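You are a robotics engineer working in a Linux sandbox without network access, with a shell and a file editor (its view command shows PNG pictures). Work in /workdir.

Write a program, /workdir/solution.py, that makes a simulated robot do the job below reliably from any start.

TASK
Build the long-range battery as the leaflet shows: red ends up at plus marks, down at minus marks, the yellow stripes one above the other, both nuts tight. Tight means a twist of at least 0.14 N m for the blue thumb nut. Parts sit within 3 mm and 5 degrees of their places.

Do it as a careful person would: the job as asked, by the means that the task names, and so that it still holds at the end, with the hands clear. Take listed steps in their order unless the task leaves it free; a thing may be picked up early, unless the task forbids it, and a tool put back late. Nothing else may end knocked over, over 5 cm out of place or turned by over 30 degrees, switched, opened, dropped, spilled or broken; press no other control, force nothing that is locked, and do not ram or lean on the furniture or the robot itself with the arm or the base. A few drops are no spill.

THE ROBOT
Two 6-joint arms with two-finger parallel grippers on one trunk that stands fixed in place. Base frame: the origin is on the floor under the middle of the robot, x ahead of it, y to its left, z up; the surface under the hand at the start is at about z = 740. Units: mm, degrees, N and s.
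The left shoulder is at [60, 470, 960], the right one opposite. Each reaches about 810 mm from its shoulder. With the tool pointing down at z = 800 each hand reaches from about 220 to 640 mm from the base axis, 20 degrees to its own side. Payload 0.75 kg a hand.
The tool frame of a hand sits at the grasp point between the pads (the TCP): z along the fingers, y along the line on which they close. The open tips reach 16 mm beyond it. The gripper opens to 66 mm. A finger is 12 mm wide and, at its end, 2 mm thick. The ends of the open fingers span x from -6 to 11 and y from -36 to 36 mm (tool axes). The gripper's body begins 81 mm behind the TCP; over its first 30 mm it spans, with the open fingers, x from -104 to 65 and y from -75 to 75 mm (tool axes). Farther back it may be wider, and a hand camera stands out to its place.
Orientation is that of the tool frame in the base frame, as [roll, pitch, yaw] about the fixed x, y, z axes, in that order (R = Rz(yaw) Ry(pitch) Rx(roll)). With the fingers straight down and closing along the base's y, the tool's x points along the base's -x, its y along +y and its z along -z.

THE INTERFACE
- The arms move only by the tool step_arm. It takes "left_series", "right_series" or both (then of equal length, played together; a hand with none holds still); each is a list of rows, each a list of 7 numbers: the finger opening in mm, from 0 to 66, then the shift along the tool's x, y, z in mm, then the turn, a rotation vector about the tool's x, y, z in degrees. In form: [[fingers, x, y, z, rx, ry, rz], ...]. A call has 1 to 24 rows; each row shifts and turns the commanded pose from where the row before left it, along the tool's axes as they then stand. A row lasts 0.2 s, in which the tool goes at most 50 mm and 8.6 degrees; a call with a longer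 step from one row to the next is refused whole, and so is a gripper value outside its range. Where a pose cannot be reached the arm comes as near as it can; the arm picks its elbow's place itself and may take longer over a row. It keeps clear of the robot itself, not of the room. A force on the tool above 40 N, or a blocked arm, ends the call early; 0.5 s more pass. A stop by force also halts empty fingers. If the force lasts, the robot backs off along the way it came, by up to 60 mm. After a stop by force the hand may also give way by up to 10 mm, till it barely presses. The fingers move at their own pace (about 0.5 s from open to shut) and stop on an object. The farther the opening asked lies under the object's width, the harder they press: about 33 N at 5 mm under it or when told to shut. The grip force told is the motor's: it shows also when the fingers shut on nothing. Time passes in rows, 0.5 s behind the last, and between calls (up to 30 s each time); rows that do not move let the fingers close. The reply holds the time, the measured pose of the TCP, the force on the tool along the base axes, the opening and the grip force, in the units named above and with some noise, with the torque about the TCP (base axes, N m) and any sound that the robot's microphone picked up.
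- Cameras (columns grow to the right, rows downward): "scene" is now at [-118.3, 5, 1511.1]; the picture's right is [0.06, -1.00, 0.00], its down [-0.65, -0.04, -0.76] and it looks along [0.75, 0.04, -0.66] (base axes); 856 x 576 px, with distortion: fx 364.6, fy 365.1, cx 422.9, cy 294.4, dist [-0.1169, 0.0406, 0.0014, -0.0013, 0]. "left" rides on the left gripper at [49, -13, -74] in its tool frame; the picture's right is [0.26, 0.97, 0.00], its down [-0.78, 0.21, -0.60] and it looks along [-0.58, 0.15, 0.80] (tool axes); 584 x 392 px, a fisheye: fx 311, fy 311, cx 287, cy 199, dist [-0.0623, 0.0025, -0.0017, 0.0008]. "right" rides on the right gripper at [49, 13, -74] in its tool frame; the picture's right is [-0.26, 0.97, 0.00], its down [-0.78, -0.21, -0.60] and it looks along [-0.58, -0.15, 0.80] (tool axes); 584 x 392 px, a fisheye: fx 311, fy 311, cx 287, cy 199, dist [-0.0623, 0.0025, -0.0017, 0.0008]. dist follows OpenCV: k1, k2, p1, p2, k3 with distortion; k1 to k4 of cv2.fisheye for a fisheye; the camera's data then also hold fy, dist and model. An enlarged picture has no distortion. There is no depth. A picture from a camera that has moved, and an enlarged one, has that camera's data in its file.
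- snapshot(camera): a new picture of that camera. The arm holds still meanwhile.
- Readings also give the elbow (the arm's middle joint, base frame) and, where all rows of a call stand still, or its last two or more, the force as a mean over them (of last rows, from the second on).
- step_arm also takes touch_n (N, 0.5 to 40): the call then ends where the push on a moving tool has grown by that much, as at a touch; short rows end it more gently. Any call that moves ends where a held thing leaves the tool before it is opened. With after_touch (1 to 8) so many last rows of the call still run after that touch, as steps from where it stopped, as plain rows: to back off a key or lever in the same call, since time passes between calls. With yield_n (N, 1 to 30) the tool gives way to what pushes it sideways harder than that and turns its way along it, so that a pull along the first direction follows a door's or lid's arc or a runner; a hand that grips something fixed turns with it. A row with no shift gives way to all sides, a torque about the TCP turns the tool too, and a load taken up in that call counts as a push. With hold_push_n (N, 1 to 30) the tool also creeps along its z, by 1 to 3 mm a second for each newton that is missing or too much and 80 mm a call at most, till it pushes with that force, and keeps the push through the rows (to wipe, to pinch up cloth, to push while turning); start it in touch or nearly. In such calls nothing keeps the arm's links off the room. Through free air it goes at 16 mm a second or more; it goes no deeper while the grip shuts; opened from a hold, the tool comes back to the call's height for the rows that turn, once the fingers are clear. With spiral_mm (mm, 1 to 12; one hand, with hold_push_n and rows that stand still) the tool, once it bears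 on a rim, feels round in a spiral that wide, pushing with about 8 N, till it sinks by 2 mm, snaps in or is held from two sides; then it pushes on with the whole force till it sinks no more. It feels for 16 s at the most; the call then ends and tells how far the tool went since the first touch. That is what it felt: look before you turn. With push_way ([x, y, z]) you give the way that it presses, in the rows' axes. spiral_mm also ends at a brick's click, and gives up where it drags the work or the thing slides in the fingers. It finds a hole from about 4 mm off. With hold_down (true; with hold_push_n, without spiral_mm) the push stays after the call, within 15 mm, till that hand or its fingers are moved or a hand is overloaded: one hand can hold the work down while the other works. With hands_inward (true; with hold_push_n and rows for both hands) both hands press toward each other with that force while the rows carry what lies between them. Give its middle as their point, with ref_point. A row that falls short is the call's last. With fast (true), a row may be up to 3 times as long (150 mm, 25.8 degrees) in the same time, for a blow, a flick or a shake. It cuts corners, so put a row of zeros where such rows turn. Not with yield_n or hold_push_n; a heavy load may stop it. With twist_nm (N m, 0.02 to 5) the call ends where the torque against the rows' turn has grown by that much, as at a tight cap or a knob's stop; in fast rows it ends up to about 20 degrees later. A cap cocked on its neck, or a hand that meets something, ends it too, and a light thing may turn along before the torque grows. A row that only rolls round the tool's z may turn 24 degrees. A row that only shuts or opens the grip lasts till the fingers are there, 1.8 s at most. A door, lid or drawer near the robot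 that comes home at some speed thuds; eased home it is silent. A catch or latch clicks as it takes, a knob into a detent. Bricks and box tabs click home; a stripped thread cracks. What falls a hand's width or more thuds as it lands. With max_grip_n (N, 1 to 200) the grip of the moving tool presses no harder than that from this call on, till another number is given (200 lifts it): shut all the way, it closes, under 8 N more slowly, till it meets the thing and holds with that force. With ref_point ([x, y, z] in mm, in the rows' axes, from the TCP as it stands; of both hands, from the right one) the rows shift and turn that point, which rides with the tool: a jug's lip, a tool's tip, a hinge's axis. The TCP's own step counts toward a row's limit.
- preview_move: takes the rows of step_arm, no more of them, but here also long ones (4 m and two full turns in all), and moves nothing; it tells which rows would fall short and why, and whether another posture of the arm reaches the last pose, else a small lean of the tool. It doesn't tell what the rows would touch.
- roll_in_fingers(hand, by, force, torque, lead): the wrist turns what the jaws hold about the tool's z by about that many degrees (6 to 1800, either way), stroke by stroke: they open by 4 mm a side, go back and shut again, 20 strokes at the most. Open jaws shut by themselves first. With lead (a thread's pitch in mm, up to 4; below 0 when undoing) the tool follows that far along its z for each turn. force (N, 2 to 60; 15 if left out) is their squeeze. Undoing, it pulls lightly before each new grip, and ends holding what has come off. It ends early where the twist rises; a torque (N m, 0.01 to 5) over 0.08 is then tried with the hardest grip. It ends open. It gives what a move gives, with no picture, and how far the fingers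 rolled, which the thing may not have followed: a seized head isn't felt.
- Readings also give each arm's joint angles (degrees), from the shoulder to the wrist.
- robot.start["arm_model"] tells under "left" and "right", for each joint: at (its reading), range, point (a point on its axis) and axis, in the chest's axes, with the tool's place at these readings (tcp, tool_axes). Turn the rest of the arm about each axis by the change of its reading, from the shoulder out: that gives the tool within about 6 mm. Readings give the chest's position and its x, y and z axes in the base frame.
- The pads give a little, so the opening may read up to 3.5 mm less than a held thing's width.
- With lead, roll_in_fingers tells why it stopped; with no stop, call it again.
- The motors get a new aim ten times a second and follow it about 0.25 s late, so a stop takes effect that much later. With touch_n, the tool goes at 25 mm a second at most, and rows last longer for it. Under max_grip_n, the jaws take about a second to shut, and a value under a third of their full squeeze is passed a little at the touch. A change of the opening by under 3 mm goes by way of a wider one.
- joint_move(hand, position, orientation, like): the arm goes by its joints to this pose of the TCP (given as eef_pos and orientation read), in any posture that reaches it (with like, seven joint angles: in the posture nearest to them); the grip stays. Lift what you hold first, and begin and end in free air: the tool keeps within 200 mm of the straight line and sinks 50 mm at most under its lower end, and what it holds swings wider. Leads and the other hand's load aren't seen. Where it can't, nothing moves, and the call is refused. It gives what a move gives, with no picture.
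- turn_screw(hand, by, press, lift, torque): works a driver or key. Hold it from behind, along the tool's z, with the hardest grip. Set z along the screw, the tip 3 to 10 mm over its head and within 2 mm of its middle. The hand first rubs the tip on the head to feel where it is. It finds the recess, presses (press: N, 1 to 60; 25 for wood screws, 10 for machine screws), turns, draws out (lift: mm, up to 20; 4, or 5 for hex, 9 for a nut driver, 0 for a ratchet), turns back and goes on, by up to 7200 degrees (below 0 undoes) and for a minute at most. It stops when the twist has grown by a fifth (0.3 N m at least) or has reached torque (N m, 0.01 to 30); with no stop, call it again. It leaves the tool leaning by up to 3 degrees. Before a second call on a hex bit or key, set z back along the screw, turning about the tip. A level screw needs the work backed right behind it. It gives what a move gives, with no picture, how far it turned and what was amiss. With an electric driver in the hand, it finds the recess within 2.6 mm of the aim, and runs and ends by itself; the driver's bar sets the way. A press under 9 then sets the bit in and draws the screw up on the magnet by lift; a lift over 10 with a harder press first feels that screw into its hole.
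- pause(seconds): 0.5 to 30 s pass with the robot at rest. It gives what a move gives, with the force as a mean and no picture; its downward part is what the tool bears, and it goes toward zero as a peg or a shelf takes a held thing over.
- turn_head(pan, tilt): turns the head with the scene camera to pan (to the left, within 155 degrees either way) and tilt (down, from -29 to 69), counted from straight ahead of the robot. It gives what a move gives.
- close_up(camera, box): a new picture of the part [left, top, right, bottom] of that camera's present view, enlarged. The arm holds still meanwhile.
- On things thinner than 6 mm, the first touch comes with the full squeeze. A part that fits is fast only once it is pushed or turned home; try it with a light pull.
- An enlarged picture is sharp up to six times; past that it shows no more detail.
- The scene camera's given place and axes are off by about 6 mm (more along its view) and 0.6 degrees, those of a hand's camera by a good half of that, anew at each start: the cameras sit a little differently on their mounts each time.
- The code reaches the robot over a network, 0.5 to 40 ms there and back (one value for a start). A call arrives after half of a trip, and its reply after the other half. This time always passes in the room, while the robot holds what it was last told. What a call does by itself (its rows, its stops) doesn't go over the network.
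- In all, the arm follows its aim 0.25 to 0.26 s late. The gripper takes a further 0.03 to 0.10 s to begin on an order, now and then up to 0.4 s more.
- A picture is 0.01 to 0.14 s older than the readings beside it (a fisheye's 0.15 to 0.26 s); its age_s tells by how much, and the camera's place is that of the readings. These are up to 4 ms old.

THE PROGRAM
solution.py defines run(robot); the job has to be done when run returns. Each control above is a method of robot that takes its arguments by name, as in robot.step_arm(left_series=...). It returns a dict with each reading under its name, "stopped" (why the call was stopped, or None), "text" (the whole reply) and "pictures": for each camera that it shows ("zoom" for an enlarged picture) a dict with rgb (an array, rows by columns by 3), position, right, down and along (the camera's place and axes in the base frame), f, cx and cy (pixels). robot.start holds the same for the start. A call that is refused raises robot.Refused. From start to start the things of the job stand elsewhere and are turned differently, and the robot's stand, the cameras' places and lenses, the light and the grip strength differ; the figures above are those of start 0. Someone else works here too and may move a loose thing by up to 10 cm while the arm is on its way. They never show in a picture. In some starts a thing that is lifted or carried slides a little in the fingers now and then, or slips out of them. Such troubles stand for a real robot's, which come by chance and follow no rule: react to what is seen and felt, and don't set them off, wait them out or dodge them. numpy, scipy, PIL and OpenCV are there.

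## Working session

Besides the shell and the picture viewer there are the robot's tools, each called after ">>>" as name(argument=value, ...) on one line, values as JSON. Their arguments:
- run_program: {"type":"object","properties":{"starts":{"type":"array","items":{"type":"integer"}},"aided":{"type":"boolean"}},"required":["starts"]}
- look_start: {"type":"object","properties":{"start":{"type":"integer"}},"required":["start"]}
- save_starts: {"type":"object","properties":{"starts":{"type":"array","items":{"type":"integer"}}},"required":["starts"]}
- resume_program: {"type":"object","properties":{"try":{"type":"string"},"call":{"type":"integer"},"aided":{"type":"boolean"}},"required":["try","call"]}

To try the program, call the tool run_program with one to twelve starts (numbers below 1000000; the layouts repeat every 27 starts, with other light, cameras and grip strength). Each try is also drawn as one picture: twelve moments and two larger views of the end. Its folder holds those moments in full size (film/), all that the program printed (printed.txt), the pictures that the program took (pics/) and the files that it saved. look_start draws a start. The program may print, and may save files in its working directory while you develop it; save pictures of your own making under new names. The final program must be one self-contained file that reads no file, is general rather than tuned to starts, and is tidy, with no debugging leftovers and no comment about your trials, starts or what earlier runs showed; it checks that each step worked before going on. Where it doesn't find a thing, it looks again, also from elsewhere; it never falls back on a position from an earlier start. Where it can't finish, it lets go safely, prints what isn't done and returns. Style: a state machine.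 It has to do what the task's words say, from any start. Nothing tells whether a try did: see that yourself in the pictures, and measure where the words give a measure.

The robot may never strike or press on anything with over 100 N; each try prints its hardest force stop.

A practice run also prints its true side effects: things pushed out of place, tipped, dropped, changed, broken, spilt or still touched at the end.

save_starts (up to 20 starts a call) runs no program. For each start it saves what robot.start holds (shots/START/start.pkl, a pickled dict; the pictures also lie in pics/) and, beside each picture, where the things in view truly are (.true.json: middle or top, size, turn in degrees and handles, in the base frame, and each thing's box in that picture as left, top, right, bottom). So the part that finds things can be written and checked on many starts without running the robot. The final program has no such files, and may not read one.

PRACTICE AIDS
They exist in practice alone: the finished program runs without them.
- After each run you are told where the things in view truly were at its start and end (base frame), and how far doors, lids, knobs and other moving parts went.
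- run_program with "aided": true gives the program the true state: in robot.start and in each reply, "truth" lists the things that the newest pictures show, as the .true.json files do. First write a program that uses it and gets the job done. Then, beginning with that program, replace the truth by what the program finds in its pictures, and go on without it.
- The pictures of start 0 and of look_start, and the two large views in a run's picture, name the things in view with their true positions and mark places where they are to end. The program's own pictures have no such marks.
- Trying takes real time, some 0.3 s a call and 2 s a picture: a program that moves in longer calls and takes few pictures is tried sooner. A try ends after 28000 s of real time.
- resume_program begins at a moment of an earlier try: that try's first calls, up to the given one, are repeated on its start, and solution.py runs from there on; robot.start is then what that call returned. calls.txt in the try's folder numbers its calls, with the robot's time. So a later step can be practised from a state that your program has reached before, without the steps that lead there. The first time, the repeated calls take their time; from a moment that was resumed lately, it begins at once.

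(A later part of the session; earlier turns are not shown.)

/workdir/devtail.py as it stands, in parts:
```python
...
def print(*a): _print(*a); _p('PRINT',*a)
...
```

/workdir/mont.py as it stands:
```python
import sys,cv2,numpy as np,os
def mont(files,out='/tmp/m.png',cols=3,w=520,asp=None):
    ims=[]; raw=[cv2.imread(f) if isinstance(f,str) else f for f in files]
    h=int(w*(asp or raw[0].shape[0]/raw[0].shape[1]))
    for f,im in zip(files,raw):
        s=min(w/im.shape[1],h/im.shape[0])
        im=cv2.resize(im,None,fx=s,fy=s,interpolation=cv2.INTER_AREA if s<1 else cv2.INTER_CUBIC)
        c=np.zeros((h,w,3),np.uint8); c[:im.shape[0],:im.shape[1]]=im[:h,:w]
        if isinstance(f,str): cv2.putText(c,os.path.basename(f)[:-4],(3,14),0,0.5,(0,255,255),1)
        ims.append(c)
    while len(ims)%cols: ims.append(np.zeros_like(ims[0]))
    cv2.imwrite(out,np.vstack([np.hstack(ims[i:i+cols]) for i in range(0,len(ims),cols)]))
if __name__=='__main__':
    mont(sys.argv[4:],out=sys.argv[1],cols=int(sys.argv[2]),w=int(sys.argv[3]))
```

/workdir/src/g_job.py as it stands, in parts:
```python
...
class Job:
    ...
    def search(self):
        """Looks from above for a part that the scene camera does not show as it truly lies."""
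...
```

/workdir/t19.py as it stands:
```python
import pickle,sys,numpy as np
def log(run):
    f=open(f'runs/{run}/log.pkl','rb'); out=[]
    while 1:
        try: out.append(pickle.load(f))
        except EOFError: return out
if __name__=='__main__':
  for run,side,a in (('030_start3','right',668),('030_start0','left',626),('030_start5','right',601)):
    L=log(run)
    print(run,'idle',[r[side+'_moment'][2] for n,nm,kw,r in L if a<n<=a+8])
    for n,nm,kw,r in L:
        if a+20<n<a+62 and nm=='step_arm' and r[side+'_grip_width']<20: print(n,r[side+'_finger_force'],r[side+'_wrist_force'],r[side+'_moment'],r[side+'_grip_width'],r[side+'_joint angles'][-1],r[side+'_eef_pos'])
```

```bash
cd /workdir; n=$(grep -n "red-up cell built" runs/044_start8/dev.txt | tail -1 | cut -d: -f1); sed -n "$n,+125p" runs/044_start8/dev.txt | grep -v "STATE choose\|  cal \|see calib" | cut -c1-235
```

```text
#216 t311 PRINT red-up cell built in
#216 t311 STATE survey left
#222 t322   holder [299.1 -16.9] 90 [('rack', 463, 181), ('rack', 415, -47), ('lid', 335, 498), ('red-d', 452, 141), ('red-d', 429, -88), ('red-d', 403, -8), ('nut', 458, -334), ('nut', 681, -186)]
#222 t322   move red-down cell right c1 [402.7  -7.9 745. ] [ 54.  60.  50.  -1.  63. -10.] -> [277.1 -16.9 745. ] [ 64.  47.  75.   2.  52. -28.] [ 0. 22.]
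#222 t322 STATE fetch right
#226 t330  see sight q0.81 n147 s30 [401.9  -7.9 746.5] d [-0.9 -0.1  1.5] [ 0.1 -0.2  0. ]
#229 t333  see sight q0.83 n192 s12 [401.5  -8.5 746.3] d [-0.4 -0.5 -0.2] [-0.   0.2 -0. ]
#231 t336   grip 19.9 at [402.4  -8.2 814.8]
#232 t338 STATE carry right
#233 t338 !! step_arm stopped in row 2 (right hand): the held thing left the tool; the commanded pose is now the 
#233 t339 PRINT carry: stopped in row 2 (right hand): the held thing left the tool; the commanded pose is now the measured one
#233 t339 STATE recover right
#235 t342 STATE survey right
#240 t349   holder [299.1 -16.9] 90 [('rack', 463, 181), ('rack', 415, -48), ('lid', 335, 498), ('red-d', 452, 141), ('red-d', 429, -88), ('red-d', 402, -8), ('nut', 458, -334), ('nut', 681, -186)]
#240 t349   move red-down cell right c3 [429.4 -88.1 745. ] [47. 56. 56. -3. 68. -1.] -> [321.2 -41.8 745. ] [ 60.  51.  67.  -2.  63. -30.] [-25. -22.]
#240 t349 STATE fetch right
#244 t357  see sight q0.86 n142 s30 [428.4 -88.  746.9] d [-1.   0.1  1.9] [-0.  -0.2  0. ]
#247 t360  see sight q0.92 n182 s12 [428.3 -88.1 746.3] d [-0.1 -0.1 -0.6] [-0.   0.2  0. ]
#249 t363   grip 19.9 at [431.2 -86.1 815.5]
#250 t365 STATE carry right
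#252 t366 !! step_arm stopped in row 2 (right hand): the held thing left the tool; the commanded pose is now the 
#252 t367 PRINT carry: stopped in row 2 (right hand): the held thing left the tool; the commanded pose is now the measured one
#252 t367 STATE recover right
#254 t370 STATE survey right
#259 t376   holder [299.1 -16.9] 90 [('rack', 414, -50), ('rack', 463, 181), ('lid', 335, 498), ('red-d', 402, -9), ('red-d', 452, 141), ('red-u', 454, -139), ('nut', 457, -334), ('nut', 681, -186)]
#259 t376   move red-down cell left c2 [451.9 140.8 745. ] [-40.  52.  64.  -1.  64. -53.] -> [321.    8.2 745. ] [-61.  56.  56.  -1.  67.  29.] [ 25. -22.]
#259 t376 STATE fetch left
#263 t384  see sight q0.91 n113 s30 [449.8 140.1 746.4] d [-2.1 -0.7  1.4] [-0.1  0.1 -0. ]
#266 t386  see sight q0.93 n181 s12 [449.8 139.5 746. ] d [-0.  -0.6 -0.4] [-0.2  0.1  0. ]
#268 t390   grip 19.9 at [453.  140.7 815.4]
#269 t392 STATE carry left
#274 t398  see sight_load q0.83 n330 s6 [319.    6.5 862.9] d [-0.2 -0.7 -2.5] [-0.1 -0.3  0. ]
#274 t398 STATE insert left
#276 t400  see sight_holder q0.77 n541 s25 [299.1 -17.2 740.4] d [ 0.  -0.3  0.4] [0.1 0.2 0.1]
#279 t402  see sight_holder q0.78 n608 s8 [299.5 -17.2 740.2] d [ 0.3  0.1 -0.2] [-0.1 -0.  -0. ]
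#283 t407  see sight_holder q0.86 n621 s0 [299.6 -17.1 740.2] d [ 0.2  0.1 -0. ] [-0.  -0.2 -0.1]
#295 t421   aim 0.8 calls 12 elbow 55 [-0.01, -0.15, -0.1, 0.07, 0.12, -0.14]
#296 t422   dip -0.5
#300 t428 STATE review left
#302 t429  see sight_holder q0.85 n764 s6 [299.5 -17.2 740.1] d [-0.1 -0.1 -0.1] [ 0.1  0.  -0. ]
#302 t429    parts [0.9, 0.17, 0.84, 0.96] yaw 90.2
#302 t429 PRINT red-down cell built in
#302 t429 STATE survey left
#307 t437   holder [299.2 -17. ] 90 [('rack', 462, 182), ('rack', 414, -50), ('lid', 335, 498), ('red-d', 402, -9), ('red-u', 454, -139), ('nut', 458, -334), ('nut', 681, -186), ('red-d', 325, 8)]
#307 t437   move red-down cell right c1 [402.   -9.2 745. ] [54. 60. 50. -1. 63. -9.] -> [277.2 -17.  745. ] [ 64.  47.  75.   2.  52. -28.] [ 0. 22.]
#307 t437 STATE fetch right
#311 t446  see sight q0.82 n145 s30 [401.   -9.5 746.4] d [-1.1 -0.3  1.4] [-0.  -0.1 -0. ]
#314 t448  see sight q0.87 n192 s12 [400.8  -9.5 746.1] d [-0.2  0.  -0.3] [ 0.1  0.3 -0. ]
#316 t452   grip 20.2 at [400.8  -7.1 815.9]
#317 t454 STATE carry right
#322 t459  see sight_load q0.81 n355 s6 [276.6 -14.3 864.6] d [0.1 0.3 0.1] [-1.4 -0.3 -0.1]
#322 t459 STATE insert right
#324 t460  see sight_holder q0.76 n676 s25 [299.5 -17.1 739.9] d [ 0.4 -0.1 -0.1] [ 0.  -0.   0.1]
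#327 t463  see sight_holder q0.82 n801 s8 [299.3 -16.9 739.6] d [-0.2  0.1 -0.3] [ 0.1  0.  -0. ]
#331 t467  see sight_holder q0.81 n820 s0 [299.3 -16.7 740.1] d [-0.   0.2  0.4] [ 0.  0. -0.]
#343 t481   aim 0.7 calls 12 elbow 74 [0.06, -0.06, -0.01, -0.04, 0.02, -0.09]
#344 t483   dip 0.7
#348 t488 STATE review right
#350 t489  see sight_holder q0.83 n930 s6 [299.3 -16.4 739.9] d [ 0.   0.3 -0.1] [-0.  -0.1 -0. ]
#350 t489    parts [0.84, 0.91, 0.85, 0.75, 0.92] yaw 90.2
#350 t489 PRINT red-down cell built in
#350 t489 STATE survey right
#355 t496   holder [299.1 -16.9] 90 [('rack', 413, -50), ('rack', 462, 182), ('lid', 335, 498), ('red-u', 454, -139), ('nut', 458, -334), ('nut', 681, -186), ('red-d', 325, 8)]
#355 t496   move red-down cell right c26 [324.8   8.  740. ] [ 62.  59.  52.  -2.  69. 153.] -> [321.2 -41.8 745. ] [ 60.  51.  67.  -2.  63. -30.] [-25. -22.]
#355 t496 STATE fetch right
#360 t508  see sight q0.85 n29 s30 [321.4   7.2 741.2] d [-3.4 -0.8  1.2] [ 0.1 -0.   0. ]
#363 t511  see sight q0.88 n46 s12 [321.4   6.7 741.4] d [-0.  -0.5  0.3] [-0.  -0.1 -0. ]
#365 t514   grip 19.9 at [321.7   5.2 810.8]
#366 t516 STATE carry right
#372 t526  see sight_load q0.78 n350 s6 [319.6 -42.8 866.7] d [-0.4 -2.4  3.6] [-0.1  0.4  0. ]
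#372 t526 STATE insert right
#374 t528  see sight_holder q0.80 n593 s25 [299.3 -16.8 740.1] d [0.2 0.1 0.1] [ 0.1 -0.1  0. ]
#377 t531  see sight_holder q0.83 n663 s8 [299.2 -16.7 739.8] d [-0.1  0.2 -0.3] [ 0.1 -0.   0.1]
#381 t535  see sight_holder q0.78 n682 s0 [299.3 -17.  739.9] d [ 0.1 -0.3  0.1] [ 0.2  0.1 -0. ]
#385 t540   aim 2.1 calls 4 elbow 66 [0.08, -0.22, 0.1, 0.06, 0.01, -0.06]
#387 t541  see sight_holder q0.78 n656 s0 [299.4 -16.7 739.8] d [ 0.1  0.3 -0.1] [-0.  -0.   0.1]
#399 t555   aim 1.1 calls 12 elbow 66 [0.08, -0.22, 0.1, 0.06, 0.01, -0.06]
#401 t556  see sight_holder q0.75 n659 s0 [299.2 -16.4 739.8] d [-0.2  0.3 -0. ] [ 0.  -0.1 -0. ]
#407 t563   aim 1.5 calls 6 elbow 66 [0.08, -0.22, 0.1, 0.06, 0.01, -0.06]
#408 t565   dip 2.5
#412 t570 STATE review right
#414 t572  see sight_holder q0.76 n844 s6 [299.6 -16.6 740. ] d [ 0.5 -0.2  0.1] [-0.2  0.1 -0. ]
#414 t572    parts [0.0, 0.9, 0.85, 0.0, 0.86, 0.93] yaw 90.2
#414 t572 PRINT red-down cell built in
#414 t572 STATE survey right
#419 t578   holder [299.1 -16.8] 90 [('rack', 462, 182), ('rack', 413, -50), ('lid', 335, 498), ('red-u', 454, -139), ('nut', 457, -334), ('nut', 681, -186)]
#419 t578   move lid left c3 [334.8 498.3 740. ] [  -5.   27.  127.   31.   30. -118.] -> [299.2 -16.7 815. ] [-69.  52.  59.  15.  64. -75.] [0. 0.]
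#419 t578 STATE fetch left
#423 t586  see sight q0.86 n370 s30 [331.9 495.8 738.4] d [-2.9 -2.5 -1.6] [ 0.2 -0.1  0.2]
#426 t589  see sight q0.82 n457 s12 [332.3 495.8 738.9] d [0.4 0.  0.5] [ 0.1  0.  -0. ]
#428 t592   grip 35.3 at [330.1 497.2 765.2]
#429 t594 STATE carry left
#430 t594 !! step_arm stopped in row 4 (left hand): the held thing left the tool; the commanded pose is now the  
#430 t596 PRINT carry: stopped in row 4 (left hand): the held thing left the tool; the commanded pose is now the measured one
#430 t596 STATE recover left
#432 t599 STATE survey left
#434 t599   holder [299.1 -16.8] 90 [('rack', 462, 182), ('rack', 413, -50), ('lid', 342, 482), ('red-u', 453, -139), ('nut', 458, -334), ('nut', 681, -186)]
#434 t599   move lid left c5 [341.6 481.7 740. ] [  -8.   29.  123.   25.   35. -128.] -> [299.2 -16.7 815. ] [-69.  52.  59.  15.  64. -75.] [0. 0.]
#434 t599 STATE fetch left
#438 t604  see sight q0.88 n351 s30 [338.9 479.3 738.7] d [-2.7 -2.4 -1.3] [ 0.2 -0.1  0.1]
#441 t607  see sight q0.81 n463 s12 [339.  479.3 738.8] d [ 0.1 -0.   0.1] [-0. -0. -0.]
#443 t611   grip 35.3 at [338.1 480.4 766.4]
#444 t612 STATE carry left
#449 t620  see sight_load q0.83 n431 s6 [347.7 -14.9 860. ] d [0.4 0.8 0.2] [ 0.  -0.2  0.1]
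#449 t620 STATE insert left
#451 t621  see sight_holder q0.78 n921 s25 [299.4 -17.4 740.2] d [ 0.3 -0.6  0.2] [0.1 0.2 0.2]
#455 t626  see sight_holder q0.71 n339 s0 [299.4 -17.2 740.1] d [-0.   0.2 -0. ] [-0.1  0.  -0. ]
#456 t628   aim 1.9 calls 1 elbow 58 [0.04, -0.16, -0.01, -0.04, -0.05, 0.0]
#458 t629  see sight_holder q0.71 n335 s0 [299.3 -17.3 740.3] d [-0.1 -0.1  0.2] [0.  0.1 0. ]
#458 t629   aim 0.5 calls 0 elbow 58 [0.04, -0.16, -0.01, -0.04, -0.05, 0.0]
#459 t630   dip -1.2
#463 t636 STATE review left
#465 t637  see sight_holder q0.75 n595 s6 [299.1 -17.4 740. ] d [-0.3 -0.1 -0.3] [ 0.4 -0.5 -0. ]
#465 t637    parts [0.11, 0.0, 0.0, 0.0, 0.17, 0.0, 0.79] yaw 90.2
#465 t637 PRINT lid built in
#465 t637 STATE survey left
#470 t644   holder [299.3 -17.1] 90 [('rack', 462, 182), ('rack', 413, -50), ('red-u', 454, -139), ('nut', 458, -334), ('nut', 681, -186)]
#470 t644   move nut right c1 [ 457.5 -333.8  740. ] [20. 44. 93. -3. 43.  6.] -> [290.3 -66.  821.2] [  61.   41.   79.   -2.   61. -163.] [-49.   9.]
```

```bash
cd /workdir; n=$(grep -n "move lid" runs/044_start7/dev.txt | head -1 | cut -d: -f1); sed -n "$n,+32p" runs/044_start7/dev.txt | cut -c1-235; ls runs/044_start7/o3[0-9][0-9]* | tail -22 | tr '\n' ' '
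```

```text
#342 t478   move lid left c2 [513.8 385.4 740. ] [ -4.  48.  84. -20.  47.  87.] -> [328.9 -49.8 815. ] [-66.  59.  47.  13.  67. -54.] [0. 0.]
#342 t478 STATE fetch left
#346 t484  see sight q0.82 n349 s30 [516.1 386.2 740. ] d [2.2 0.7 0. ] [ 0.  -0.1  0.1]
#349 t487  see sight q0.85 n449 s12 [515.9 386.2 740.1] d [-0.2  0.   0. ] [-0.1  0.  -0. ]
#351 t491   grip 35.2 at [518.  385.  769.4]
#352 t492 STATE carry left
#357 t500  see sight_load q0.71 n484 s6 [375.3 -58.2 852.8] d [ 1.8  1.7 -7. ] [-2.1 -0.5  0.1]
#357 t500 STATE insert left
#359 t502  see sight_holder q0.80 n906 s25 [328.9 -50.6 740. ] d [-0.2 -0.6 -0. ] [ 0.1 -0.   0.1]
#361 t504 !! step_arm stopped in row 3 (left hand): the held thing left the tool; the commanded pose is now the  
#361 t506 PRINT insert: stopped in row 3 (left hand): the held thing left the tool; the commanded pose is now the measured one
#361 t506 STATE recover left
#363 t509 STATE review left
#365 t510  see sight_holder q0.16 n581 s6 [328.6 -51.1 736.7] d [-0.2 -0.4 -3.2] [-0.1 -0.   0.6]
#365 t510    parts [0.0, 0.0, 0.0, 0.0, 0.0, 0.0, 0.09] yaw 74.9
#365 t510 PRINT review: the lid is not in its place
#365 t510 STATE recover left
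#366 t511 STATE survey left
#389 t554   holder [329.6 -48.8] 75 [('rack', 473, -107), ('rack', 394, 218), ('nut', 405, -282), ('nut', 593, -304)]
#389 t554 STATE choose left
#389 t554 STATE search left
#425 t612 PRINT search: no lid is to be seen
#425 t612 STATE recover left
#426 t615 STATE survey left
#446 t650   holder [331.2 -50.6] 75 [('rack', 473, -107), ('rack', 394, 218), ('nut', 405, -282), ('nut', 592, -304)]
#446 t650 STATE choose left
#446 t650 STATE search left
#482 t710 PRINT search: no lid is to be seen
#482 t710 STATE recover left
#483 t712 STATE survey left
#503 t748   holder [330.  -49.7] 75 [('rack', 473, -107), ('rack', 394, 218), ('nut', 405, -282), ('nut', 592, -304)]
#503 t748 STATE choose left
#503 t748 STATE search left
runs/044_start7/o306_sight.jpg runs/044_start7/o309_sight.jpg runs/044_start7/o317_sight_load.jpg runs/044_start7/o319_sight_holder.jpg runs/044_start7/o322_sight_holder.jpg runs/044_start7/o326_sight_holder.jpg runs/044_start7/o337_sight_holder.jpg runs/044_start7/o346_sight.jpg runs/044_start7/o349_sight.jpg runs/044_start7/o357_sight_load.jpg runs/044_start7/o359_sight_holder.jpg runs/044_start7/o365_sight_holder.jpg 
```

```bash
cd /workdir; python3 mont.py /tmp/m.png 2 640 runs/044_start7/o349_sight.jpg runs/044_start7/o357_sight_load.jpg runs/044_start7/o359_sight_holder.jpg runs/044_start7/o365_sight_holder.jpg; python3 - <<'EOF'
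from t19 import log
for n,nm,kw,r in log('044_start7'):
    if 350<n<364: print(n,nm,r.get('t'),r.get('left_eef_pos'),r.get('left_grip_width'),r.get('left_wrist_force'),r.get('sound'),len(kw.get('left_series',[])))
EOF
```

```text
351 step_arm 490.6 [518.0, 387.0, 770.0] 35.2 [-2.1, 0.7, 4.8] None 3
352 step_arm 492.3 [518.8, 387.0, 798.3] 35.2 [3.0, 0.4, -4.5] None 6
353 step_arm 493.6 [518.2, 386.8, 889.1] 35.2 [0.5, 0.2, -3.6] None 4
354 step_arm 498.6 [378.9, -46.7, 886.7] 35.2 [-5.9, 10.7, -1.2] None 22
355 joint_move 499.3 [379.3, -47.2, 887.1] 35.2 [-1.0, 1.6, -1.2] None 0
356 pause 500.3 [379.3, -47.2, 887.1] 35.2 [-0.5, 2.4, -1.4] None 0
357 close_up None None None None None 0
358 pause 501.7 [379.4, -47.2, 887.2] 35.2 [-1.2, 1.1, -1.3] None 0
359 close_up None None None None None 0
360 step_arm 504.1 [334.5, -38.1, 875.9] 35.2 [5.6, -10.9, -2.3] None 7
361 step_arm 505.7 [335.2, -36.9, 865.1] 0.0 [-1.8, 3.3, -0.9] None 3
362 step_arm 507.0 [335.0, -37.9, 864.9] 26.0 [2.3, -5.4, 0.3] None 3
363 step_arm 508.9 [336.3, -41.4, 932.2] 26.0 [0.5, -1.4, -3.6] None 7
```

View /tmp/m.png

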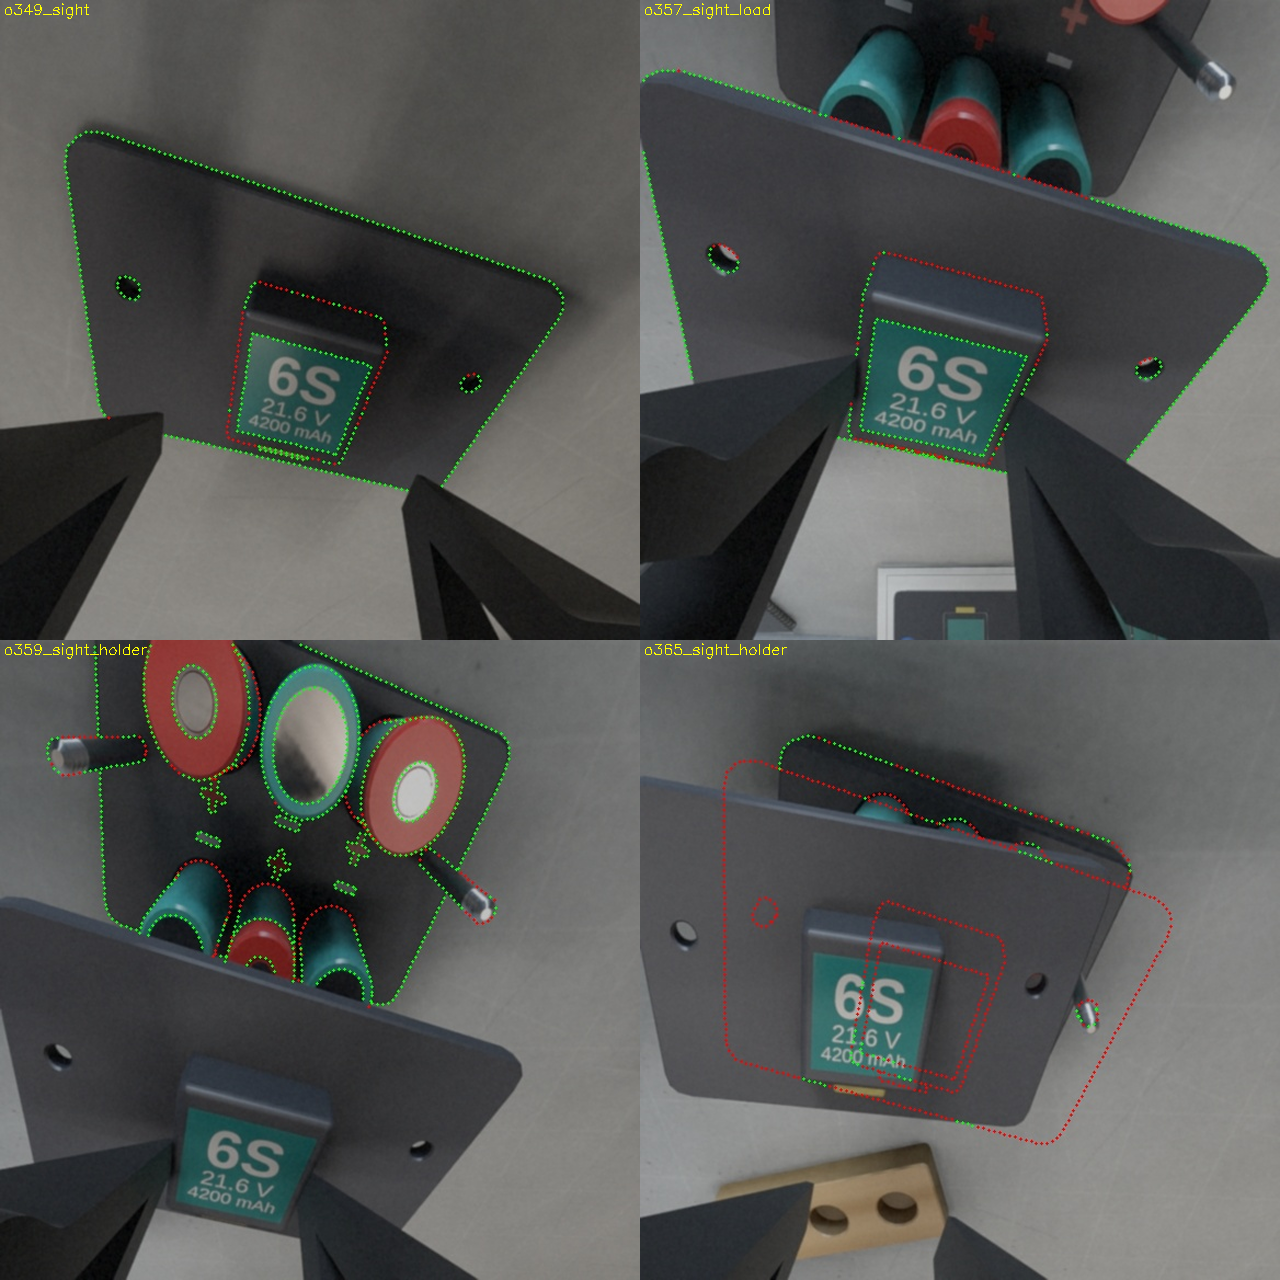

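```bash
cd /workdir; python3 - <<'EOF'
import re,glob,numpy as np
for f in sorted(glob.glob('runs/04[04]*/dev.txt')+glob.glob('runs/03[79]*/dev.txt')):
    kind=None; out=[]
    for l in open(f):
        m=re.search(r'  move (.*?) (left|right)',l)
        if m: kind=m.group(1)
        m=re.search(r'#(\d+).*sight_load q(\S+) .* d \[(.*?)\] \[(.*?)\]',l)
        if m:
            d=np.array(m.group(3).split(),float); r=np.array(m.group(4).split(),float)
            if np.linalg.norm(d)>4.5 or np.linalg.norm(r)>5 or float(m.group(2))<0.5: out.append(f"{m.group(1)}:{kind} q{m.group(2)} {d} {r}")
    print(f[5:-8],*out,sep='\n    ')
EOF
```

```text
037_start1
037_start2
037_start3
037_start4
039_start2
    9:None q0.18 [ 7.  -5.4  2.6] [-5.  -3.5 -3. ]
    343:lid q0.87 [ 1.1 -1.1 -6.2] [-3.3  0.2 -0.1]
040_start10
040_start7
040_start8
    42:holder q0.94 [-3.2  3.7 -3.4] [ 4.3 -3.1  2. ]
040_start9
044_start0
    41:holder q0.85 [-2.6  1.3 -4.1] [ 2.4 -0.5  0.1]
044_start11
044_start12
    376:lid q0.81 [-1.5  0.2 -6. ] [ 3.7 -0.8 -0. ]
    509:nut q0.97 [-3.6  1.  -5.5] [-0.5  0.6 -0. ]
044_start13
    325:red-down cell q0.75 [ -0.7  -1.2 -14.3] [-0.3 -0.1 -0. ]
044_start14
044_start15
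044_start16
044_start2
    236:red-down cell q0.92 [  0.9   1.  -16.5] [-1.5  0.  -0. ]
044_start5
    332:red-down cell q0.39 [-0.7 -0.5 -0.2] [-0.7 -0.1 -0. ]
044_start6
044_start7
    357:lid q0.71 [ 1.8  1.7 -7. ] [-2.1 -0.5  0.1]
044_start8
```

```bash
cd /workdir; n=$(grep -n "PRINT nut built" runs/044_start2/dev.txt | tail -1 | cut -d: -f1); tail -n +$((n-16)) runs/044_start2/dev.txt | grep -v "STATE choose\|  cal \|see calib\|  grip" | cut -c1-165 | head -75
```

```text
#509 t725   move nut left c7 [453.7  52.4 740. ] [ -45.   75.   31.   -5.   75. -102.] -> [327.3  39.7 821.2] [ -56.   51.   63.   -4.   68. -158.] [-49.   9.]
#509 t725 STATE fetch left
#513 t734  see sight q0.93 n84 s30 [448.9  60.6 742.6] d [-4.8  8.2  2.6] [ 0.  -0.2  0. ]
#516 t736  see sight q0.94 n124 s12 [447.9  61.7 740.6] d [-1.   1.1 -2. ] [ 0.1 -0.4  0. ]
#519 t742 STATE carry left
#524 t747  see sight_load q0.91 n137 s6 [323.6  38.  871.9] d [-2.8 -0.2 -1.3] [0.  0.5 0. ]
#524 t747 STATE insert left
#526 t749  see sight_holder q0.96 n496 s25 [313.8  -3.6 738.6] d [-4.7  5.6 -1.4] [0.4 0.4 0.1]
#530 t753  see sight_holder q0.95 n570 s0 [313.3  -3.3 738.3] d [-0.5  0.4 -0.3] [-0.  0. -0.]
#532 t756   aim 1.5 calls 2 elbow 64 [0.14, -0.24, 0.13, -0.15, -0.02, 0.13]
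#534 t756  see sight_holder q0.96 n571 s0 [313.5  -3.5 738. ] d [ 0.2 -0.3 -0.2] [-0.1 -0.   0. ]
#538 t761   aim 0.7 calls 4 elbow 65 [0.14, -0.24, 0.13, -0.15, -0.02, 0.13]
#539 t763   dip 3.8
#539 t763 STATE start_nut left
#539 t763 PRINT nut built in
#540 t768 STATE run_down left
#545 t774  see sight_holder q0.58 n659 s4 [315.6  -0.7 738.2] d [2.1 2.8 0.2] [-0.   0.   0.5]
#547 t776  see sight_holder q0.95 n663 s25 [315.6   1.9 738.3] d [0.  2.5 0.1] [-0. -0. -0.]
#547 t776    miss [-6.3 -3.9  4.9] st -160.0 trim [0.0, 0.0, 0.0] holder [315.6   1.9] -89.2
#552 t781  see sight_holder q0.89 n663 s4 [316.    3.1 738.3] d [ 0.4  1.2 -0. ] [-0.  -0.   0.1]
#552 t781    miss [-1.2 -1.5  1.6] st -160.0 trim [0.37, 0.08, 0.46] holder [316.    3.1] -89.0
#554 t784 !! step_arm stopped in row 12 (left hand): the torque grew by the amount asked; the commanded pose is  
#554 t789   spin False -12 Mz -0.18 g 17.6 trim [0.37, 0.08, 0.46] yaw -89.0
#559 t794  see sight_holder q0.92 n733 s4 [312.9   7.5 738.4] d [-3.2  4.4  0.1] [-0.  -0.  -0.7]
#559 t794    miss [-6.9  3.4  4. ] st -160.0 trim [0.37, 0.08, 0.46] holder [312.9   7.5] -89.8
#564 t798  see sight_holder q0.92 n664 s4 [312.5   7.6 738.5] d [-0.4  0.2  0.1] [ 0.   0.  -0.2]
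#564 t798    miss [2.9 1.2 2.5] st -160.0 trim [0.27, -0.09, 1.28] holder [312.5   7.6] -89.9
#569 t803  see sight_holder q0.91 n663 s4 [312.8   7.5 738.4] d [ 0.3 -0.1 -0.1] [ 0.  0. -0.]
#569 t803    miss [1.4 1.7 3.1] st -160.0 trim [0.14, 0.31, 0.87] holder [312.8   7.5] -89.9
#574 t807  see sight_holder q0.91 n665 s4 [312.8   7.4 738.5] d [ 0.  -0.1  0.1] [-0. -0. -0.]
#574 t807    miss [0.2 2.  5.1] st -160.0 trim [0.01, 0.65, 0.65] holder [312.8   7.4] -89.9
#579 t812  see sight_holder q0.92 n664 s4 [312.6   7.7 738.2] d [-0.2  0.3 -0.3] [ 0.  0. -0.]
#579 t812    miss [0.1 1.4 4.1] st -160.0 trim [-0.13, 1.08, 0.49] holder [312.6   7.7] -90.0
#584 t816  see sight_holder q0.97 n665 s4 [312.5   6.7 738.4] d [-0.1 -0.9  0.1] [-0.  -0.   0.6]
#584 t816    miss [-0.5  2.   1.6] st -160.0 trim [-0.22, 1.42, 0.38] holder [312.5   6.7] -89.4
#586 t818 !! step_arm stopped in row 11 (left hand): the torque grew by the amount asked; the commanded pose is  
#586 t823   spin False -27 Mz -0.15 g 17.2 trim [-0.22, 1.42, 0.38] yaw -89.4
#591 t828  see sight_holder q0.85 n753 s4 [298.8  11.2 738. ] d [-13.7   4.5  -0.3] [ -0.1  -0.  -10.4]
#591 t828    miss [-4.5  5.8  1.9] st -160.0 trim [-0.22, 1.42, 0.38] holder [298.8  11.2] -99.8
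#596 t832  see sight_holder q0.89 n751 s4 [298.8  11.1 738.3] d [-0.1 -0.1  0.3] [-0.1  0.1  0.1]
#596 t832    miss [ 0.3 -0.7  1.5] st -160.0 trim [-0.52, 1.19, 1.06] holder [298.8  11.1] -99.7
#598 t835 !! step_arm stopped in row 12 (left hand): the torque grew by the amount asked; the commanded pose is  
#598 t839   spin False -12 Mz -0.19 g 17.2 trim [-0.52, 1.19, 1.06] yaw -99.7
#603 t844  see sight_holder q0.38 n750 s4 [288.6  16.2 737.7] d [-10.2   5.2  -0.6] [  0.4  -0.  -14. ]
#605 t846  see sight_holder q0.84 n680 s25 [284.7  17.5 738.4] d [-3.9  1.3  0.7] [-0.3  0.2  4.6]
#605 t846    miss [-4.1  0.3  2.1] st -160.0 trim [-0.52, 1.19, 1.06] holder [284.7  17.5] -109.1
#610 t851  see sight_holder q0.83 n756 s4 [285.2  18.1 738.3] d [ 0.5  0.6 -0. ] [ 0.3 -0.2  0.2]
#610 t851    miss [-2.3 -4.9  1.4] st -160.0 trim [-0.47, 1.1, 1.5] holder [285.2  18.1] -108.9
#615 t855  see sight_holder q0.83 n760 s4 [284.9  18.4 738.4] d [-0.3  0.3  0. ] [-0.1 -0.1  0. ]
#615 t855    miss [ 0.  -5.4  1.6] st -160.0 trim [-0.1, 1.17, 1.55] holder [284.9  18.4] -108.8
#620 t860  see sight_holder q0.82 n750 s4 [285.2  18.5 738.5] d [0.3 0.1 0.1] [0.  0.1 0. ]
#620 t860    miss [ 1.5 -0.1  1.6] st -160.0 trim [0.27, 1.42, 1.31] holder [285.2  18.5] -108.8
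#622 t862 !! step_arm stopped in row 11 (left hand): the torque grew by the amount asked; the commanded pose is  
#622 t868   spin False -25 Mz -0.16 g 17.2 trim [0.27, 1.42, 1.31] yaw -108.8
#627 t872  see sight_holder q0.33 n743 s4 [274.7  25.2 738. ] d [-10.5   6.7  -0.4] [  0.1   0.  -13.1]
#629 t874  see sight_holder q0.75 n664 s25 [271.2  27.1 738.6] d [-14.    8.6   0.1] [-0.1 -0.2 -8.2]
#629 t874    miss [-7.  -0.   1.6] st -160.0 trim [0.27, 1.42, 1.31] holder [271.2  27.1] -117.1
#634 t879  see sight_holder q0.75 n750 s4 [271.9  27.9 738.4] d [ 0.6  0.7 -0.1] [0.1 0.2 0.8]
#634 t879    miss [2.1 0.8 1.6] st -160.0 trim [0.4, 1.11, 2.08] holder [271.9  27.9] -116.3
#639 t883  see sight_holder q0.74 n732 s4 [271.8  27.6 738.6] d [-0.  -0.2  0.2] [ 0.2 -0.1  0.1]
#639 t883    miss [2.4 0.3 1.4] st -160.0 trim [0.31, 1.38, 1.8] holder [271.8  27.6] -116.2
#644 t888  see sight_holder q0.81 n731 s4 [271.4  27.7 738.3] d [-0.4  0.  -0.3] [-0.4  0.1 -0. ]
#644 t888    miss [3.6 1.4 1.5] st -160.0 trim [0.24, 1.65, 1.48] holder [271.4  27.7] -116.2
#649 t892  see sight_holder q0.79 n739 s4 [271.4  27.5 738.5] d [ 0.  -0.2  0.2] [ 0.1  0.2 -0. ]
#649 t892    miss [2.2 0.8 1.5] st -160.0 trim [0.07, 2.0, 1.05] holder [271.4  27.5] -116.3
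#651 t894 !! step_arm stopped in row 11 (left hand): the torque grew by the amount asked; the commanded pose is  
#651 t899   spin False -36 Mz -0.17 g 17.6 trim [0.07, 2.0, 1.05] yaw -116.3
#656 t904  see sight_holder q0.78 n703 s4 [263.   30.1 738.4] d [-8.5  2.6 -0.1] [-0.2  0.  -4.6]
#656 t904    miss [-3.  -4.4  1.6] st -160.0 trim [0.07, 2.0, 1.05] holder [263.   30.1] -120.9
#661 t908  see sight_holder q0.71 n722 s4 [263.   30.2 738.6] d [-0.   0.1  0.1] [0.2 0.  0.1]
#661 t908    miss [-2.4 -2.2  1.4] st -160.0 trim [0.43, 2.03, 1.2] holder [263.   30.2] -120.8
#666 t913  see sight_holder q0.69 n731 s4 [263.3  30.2 738.7] d [0.4 0.  0.1] [ 0.3 -0.2  0.2]
#666 t913    miss [-3.  -1.8  1.3] st -160.0 trim [0.63, 2.04, 1.36] holder [263.3  30.2] -120.6
#671 t917  see sight_holder q0.80 n725 s4 [263.   30.  738.1] d [-0.3 -0.2 -0.6] [-0.4  0.2 -0.1]
#671 t917    miss [ 4.5 -0.5  1.6] st -160.0 trim [0.81, 2.01, 1.6] holder [263.  30.] -120.7
```

```bash
cd /workdir; tail -n +$(grep -n "^#671" runs/044_start2/dev.txt | head -1 | cut -d: -f1) runs/044_start2/dev.txt | grep "spin\|PRINT\|STATE [rt]\|  holder" | cut -c1-130 | head -90; ls runs/044_start2/o5[2-9]* runs/044_start2/o6[0-9][0-9]_* | tr '\n' ' '; python3 mont.py /tmp/m.png 3 430 runs/044_start2/o{524_sight_load,534_sight_holder,547_sight_holder,552_sight_holder,564_sight_holder,596_sight_holder,620_sight_holder,649_sight_holder,671_sight_holder}.jpg
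```

```text
#678 t928   spin False -63 Mz -0.16 g 17.6 trim [0.76, 2.45, 1.0] yaw -120.8
#700 t950   spin False -99 Mz -0.26 g 17.6 trim [0.69, 2.19, 2.02] yaw -119.3
#707 t962   spin False -34 Mz -0.18 g 17.6 trim [0.69, 2.19, 2.02] yaw -120.5
#714 t968 PRINT run_down: the holder is not where it was
#714 t968 STATE recover left
#721 t980   holder [285.3  32.5] -100 [('rack', 504, -179), ('rack', 477, 191)]
#721 t980 STATE reach_nut left
#727 t1001 STATE run_down left
#733 t1014   spin False 104 Mz -0.21 g 17.6 trim [0.0, 0.0, 0.0] yaw -99.5
#733 t1014 PRINT nut run down by 1554 degrees
#733 t1014 STATE tighten left
#828 t1098 PRINT tighten: the fingers do not settle round the nut
#828 t1098 STATE recover left
#834 t1107   holder [287.7  33.8] -103 [('rack', 504, -179), ('rack', 477, 191)]
#834 t1107 STATE reach_nut left
#839 t1117 STATE tighten left
#965 t1229 PRINT tighten: the fingers do not settle round the nut
#965 t1229 STATE recover left
#971 t1237   holder [292.   33.5] -106 [('rack', 504, -179), ('rack', 477, 191)]
#971 t1237 STATE reach_nut left
#976 t1247 STATE tighten left
#1261 t1503 PRINT tighten: stopped in row 1 (left hand): the force on the tool passed its limit at 40 N (the readings are from aft
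#1261 t1503 STATE recover left
#1267 t1511   holder [312.1  11.2] -105 [('rack', 504, -179), ('rack', 477, 191)]
#1267 t1511 STATE reach_nut left
#1272 t1521 STATE tighten left
#1426 t1659 PRINT tighten: the fingers do not settle round the nut
#1426 t1659 STATE recover left
#1432 t1668   holder [316.9   5.4] -108 [('rack', 504, -179), ('rack', 477, 191)]
#1432 t1668 STATE reach_nut left
#1437 t1678 STATE tighten left
#1664 t1880 PRINT tighten: the fingers do not settle round the nut
#1664 t1880 STATE recover left
#1670 t1890   holder [326.9  -8.5] -115 [('rack', 504, -179), ('rack', 477, 191)]
#1670 t1890 STATE reach_nut left
#1675 t1901 STATE tighten left
#1867 t2073 PRINT tighten: the fingers do not settle round the nut
#1867 t2073 STATE recover left
#1873 t2083   holder [338.8 -41.5] -134 [('rack', 504, -179), ('rack', 477, 191)]
#1873 t2083 STATE reach_nut left
#1878 t2093 STATE tighten right
#1901 t2112 PRINT nut tightened with up to 0.28 N m
#1903 t2115 STATE reach_nut right
#1909 t2125 STATE tighten right
#1951 t2160 PRINT nut tightened with up to 0.24 N m
#1958 t2170   holder [340.7 -44.9] -149 [('rack', 504, -179), ('rack', 477, 191)]
#1965 t2183 PRINT the battery is built
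runs/044_start2/o524_sight_load.jpg runs/044_start2/o526_sight_holder.jpg runs/044_start2/o530_sight_holder.jpg runs/044_start2/o534_sight_holder.jpg runs/044_start2/o545_sight_holder.jpg runs/044_start2/o547_sight_holder.jpg runs/044_start2/o552_sight_holder.jpg runs/044_start2/o559_sight_holder.jpg runs/044_start2/o564_sight_holder.jpg runs/044_start2/o569_sight_holder.jpg runs/044_start2/o574_sight_holder.jpg runs/044_start2/o579_sight_holder.jpg runs/044_start2/o584_sight_holder.jpg runs/044_start2/o591_sight_holder.jpg runs/044_start2/o596_sight_holder.jpg runs/044_start2/o603_sight_holder.jpg runs/044_start2/o605_sight_holder.jpg runs/044_start2/o610_sight_holder.jpg runs/044_start2/o615_sight_holder.jpg runs/044_start2/o620_sight_holder.jpg runs/044_start2/o627_sight_holder.jpg runs/044_start2/o629_sight_holder.jpg runs/044_start2/o634_sight_holder.jpg runs/044_start2/o639_sight_holder.jpg runs/044_start2/o644_sight_holder.jpg runs/044_start2/o649_sight_holder.jpg runs/044_start2/o656_sight_holder.jpg runs/044_start2/o661_sight_holder.jpg runs/044_start2/o666_sight_holder.jpg runs/044_start2/o671_sight_holder.jpg runs/044_start2/o676_sight_holder.jpg runs/044_start2/o683_sight_holder.jpg runs/044_start2/o688_sight_holder.jpg runs/044_start2/o693_sight_holder.jpg runs/044_start2/o698_sight_holder.jpg 
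```

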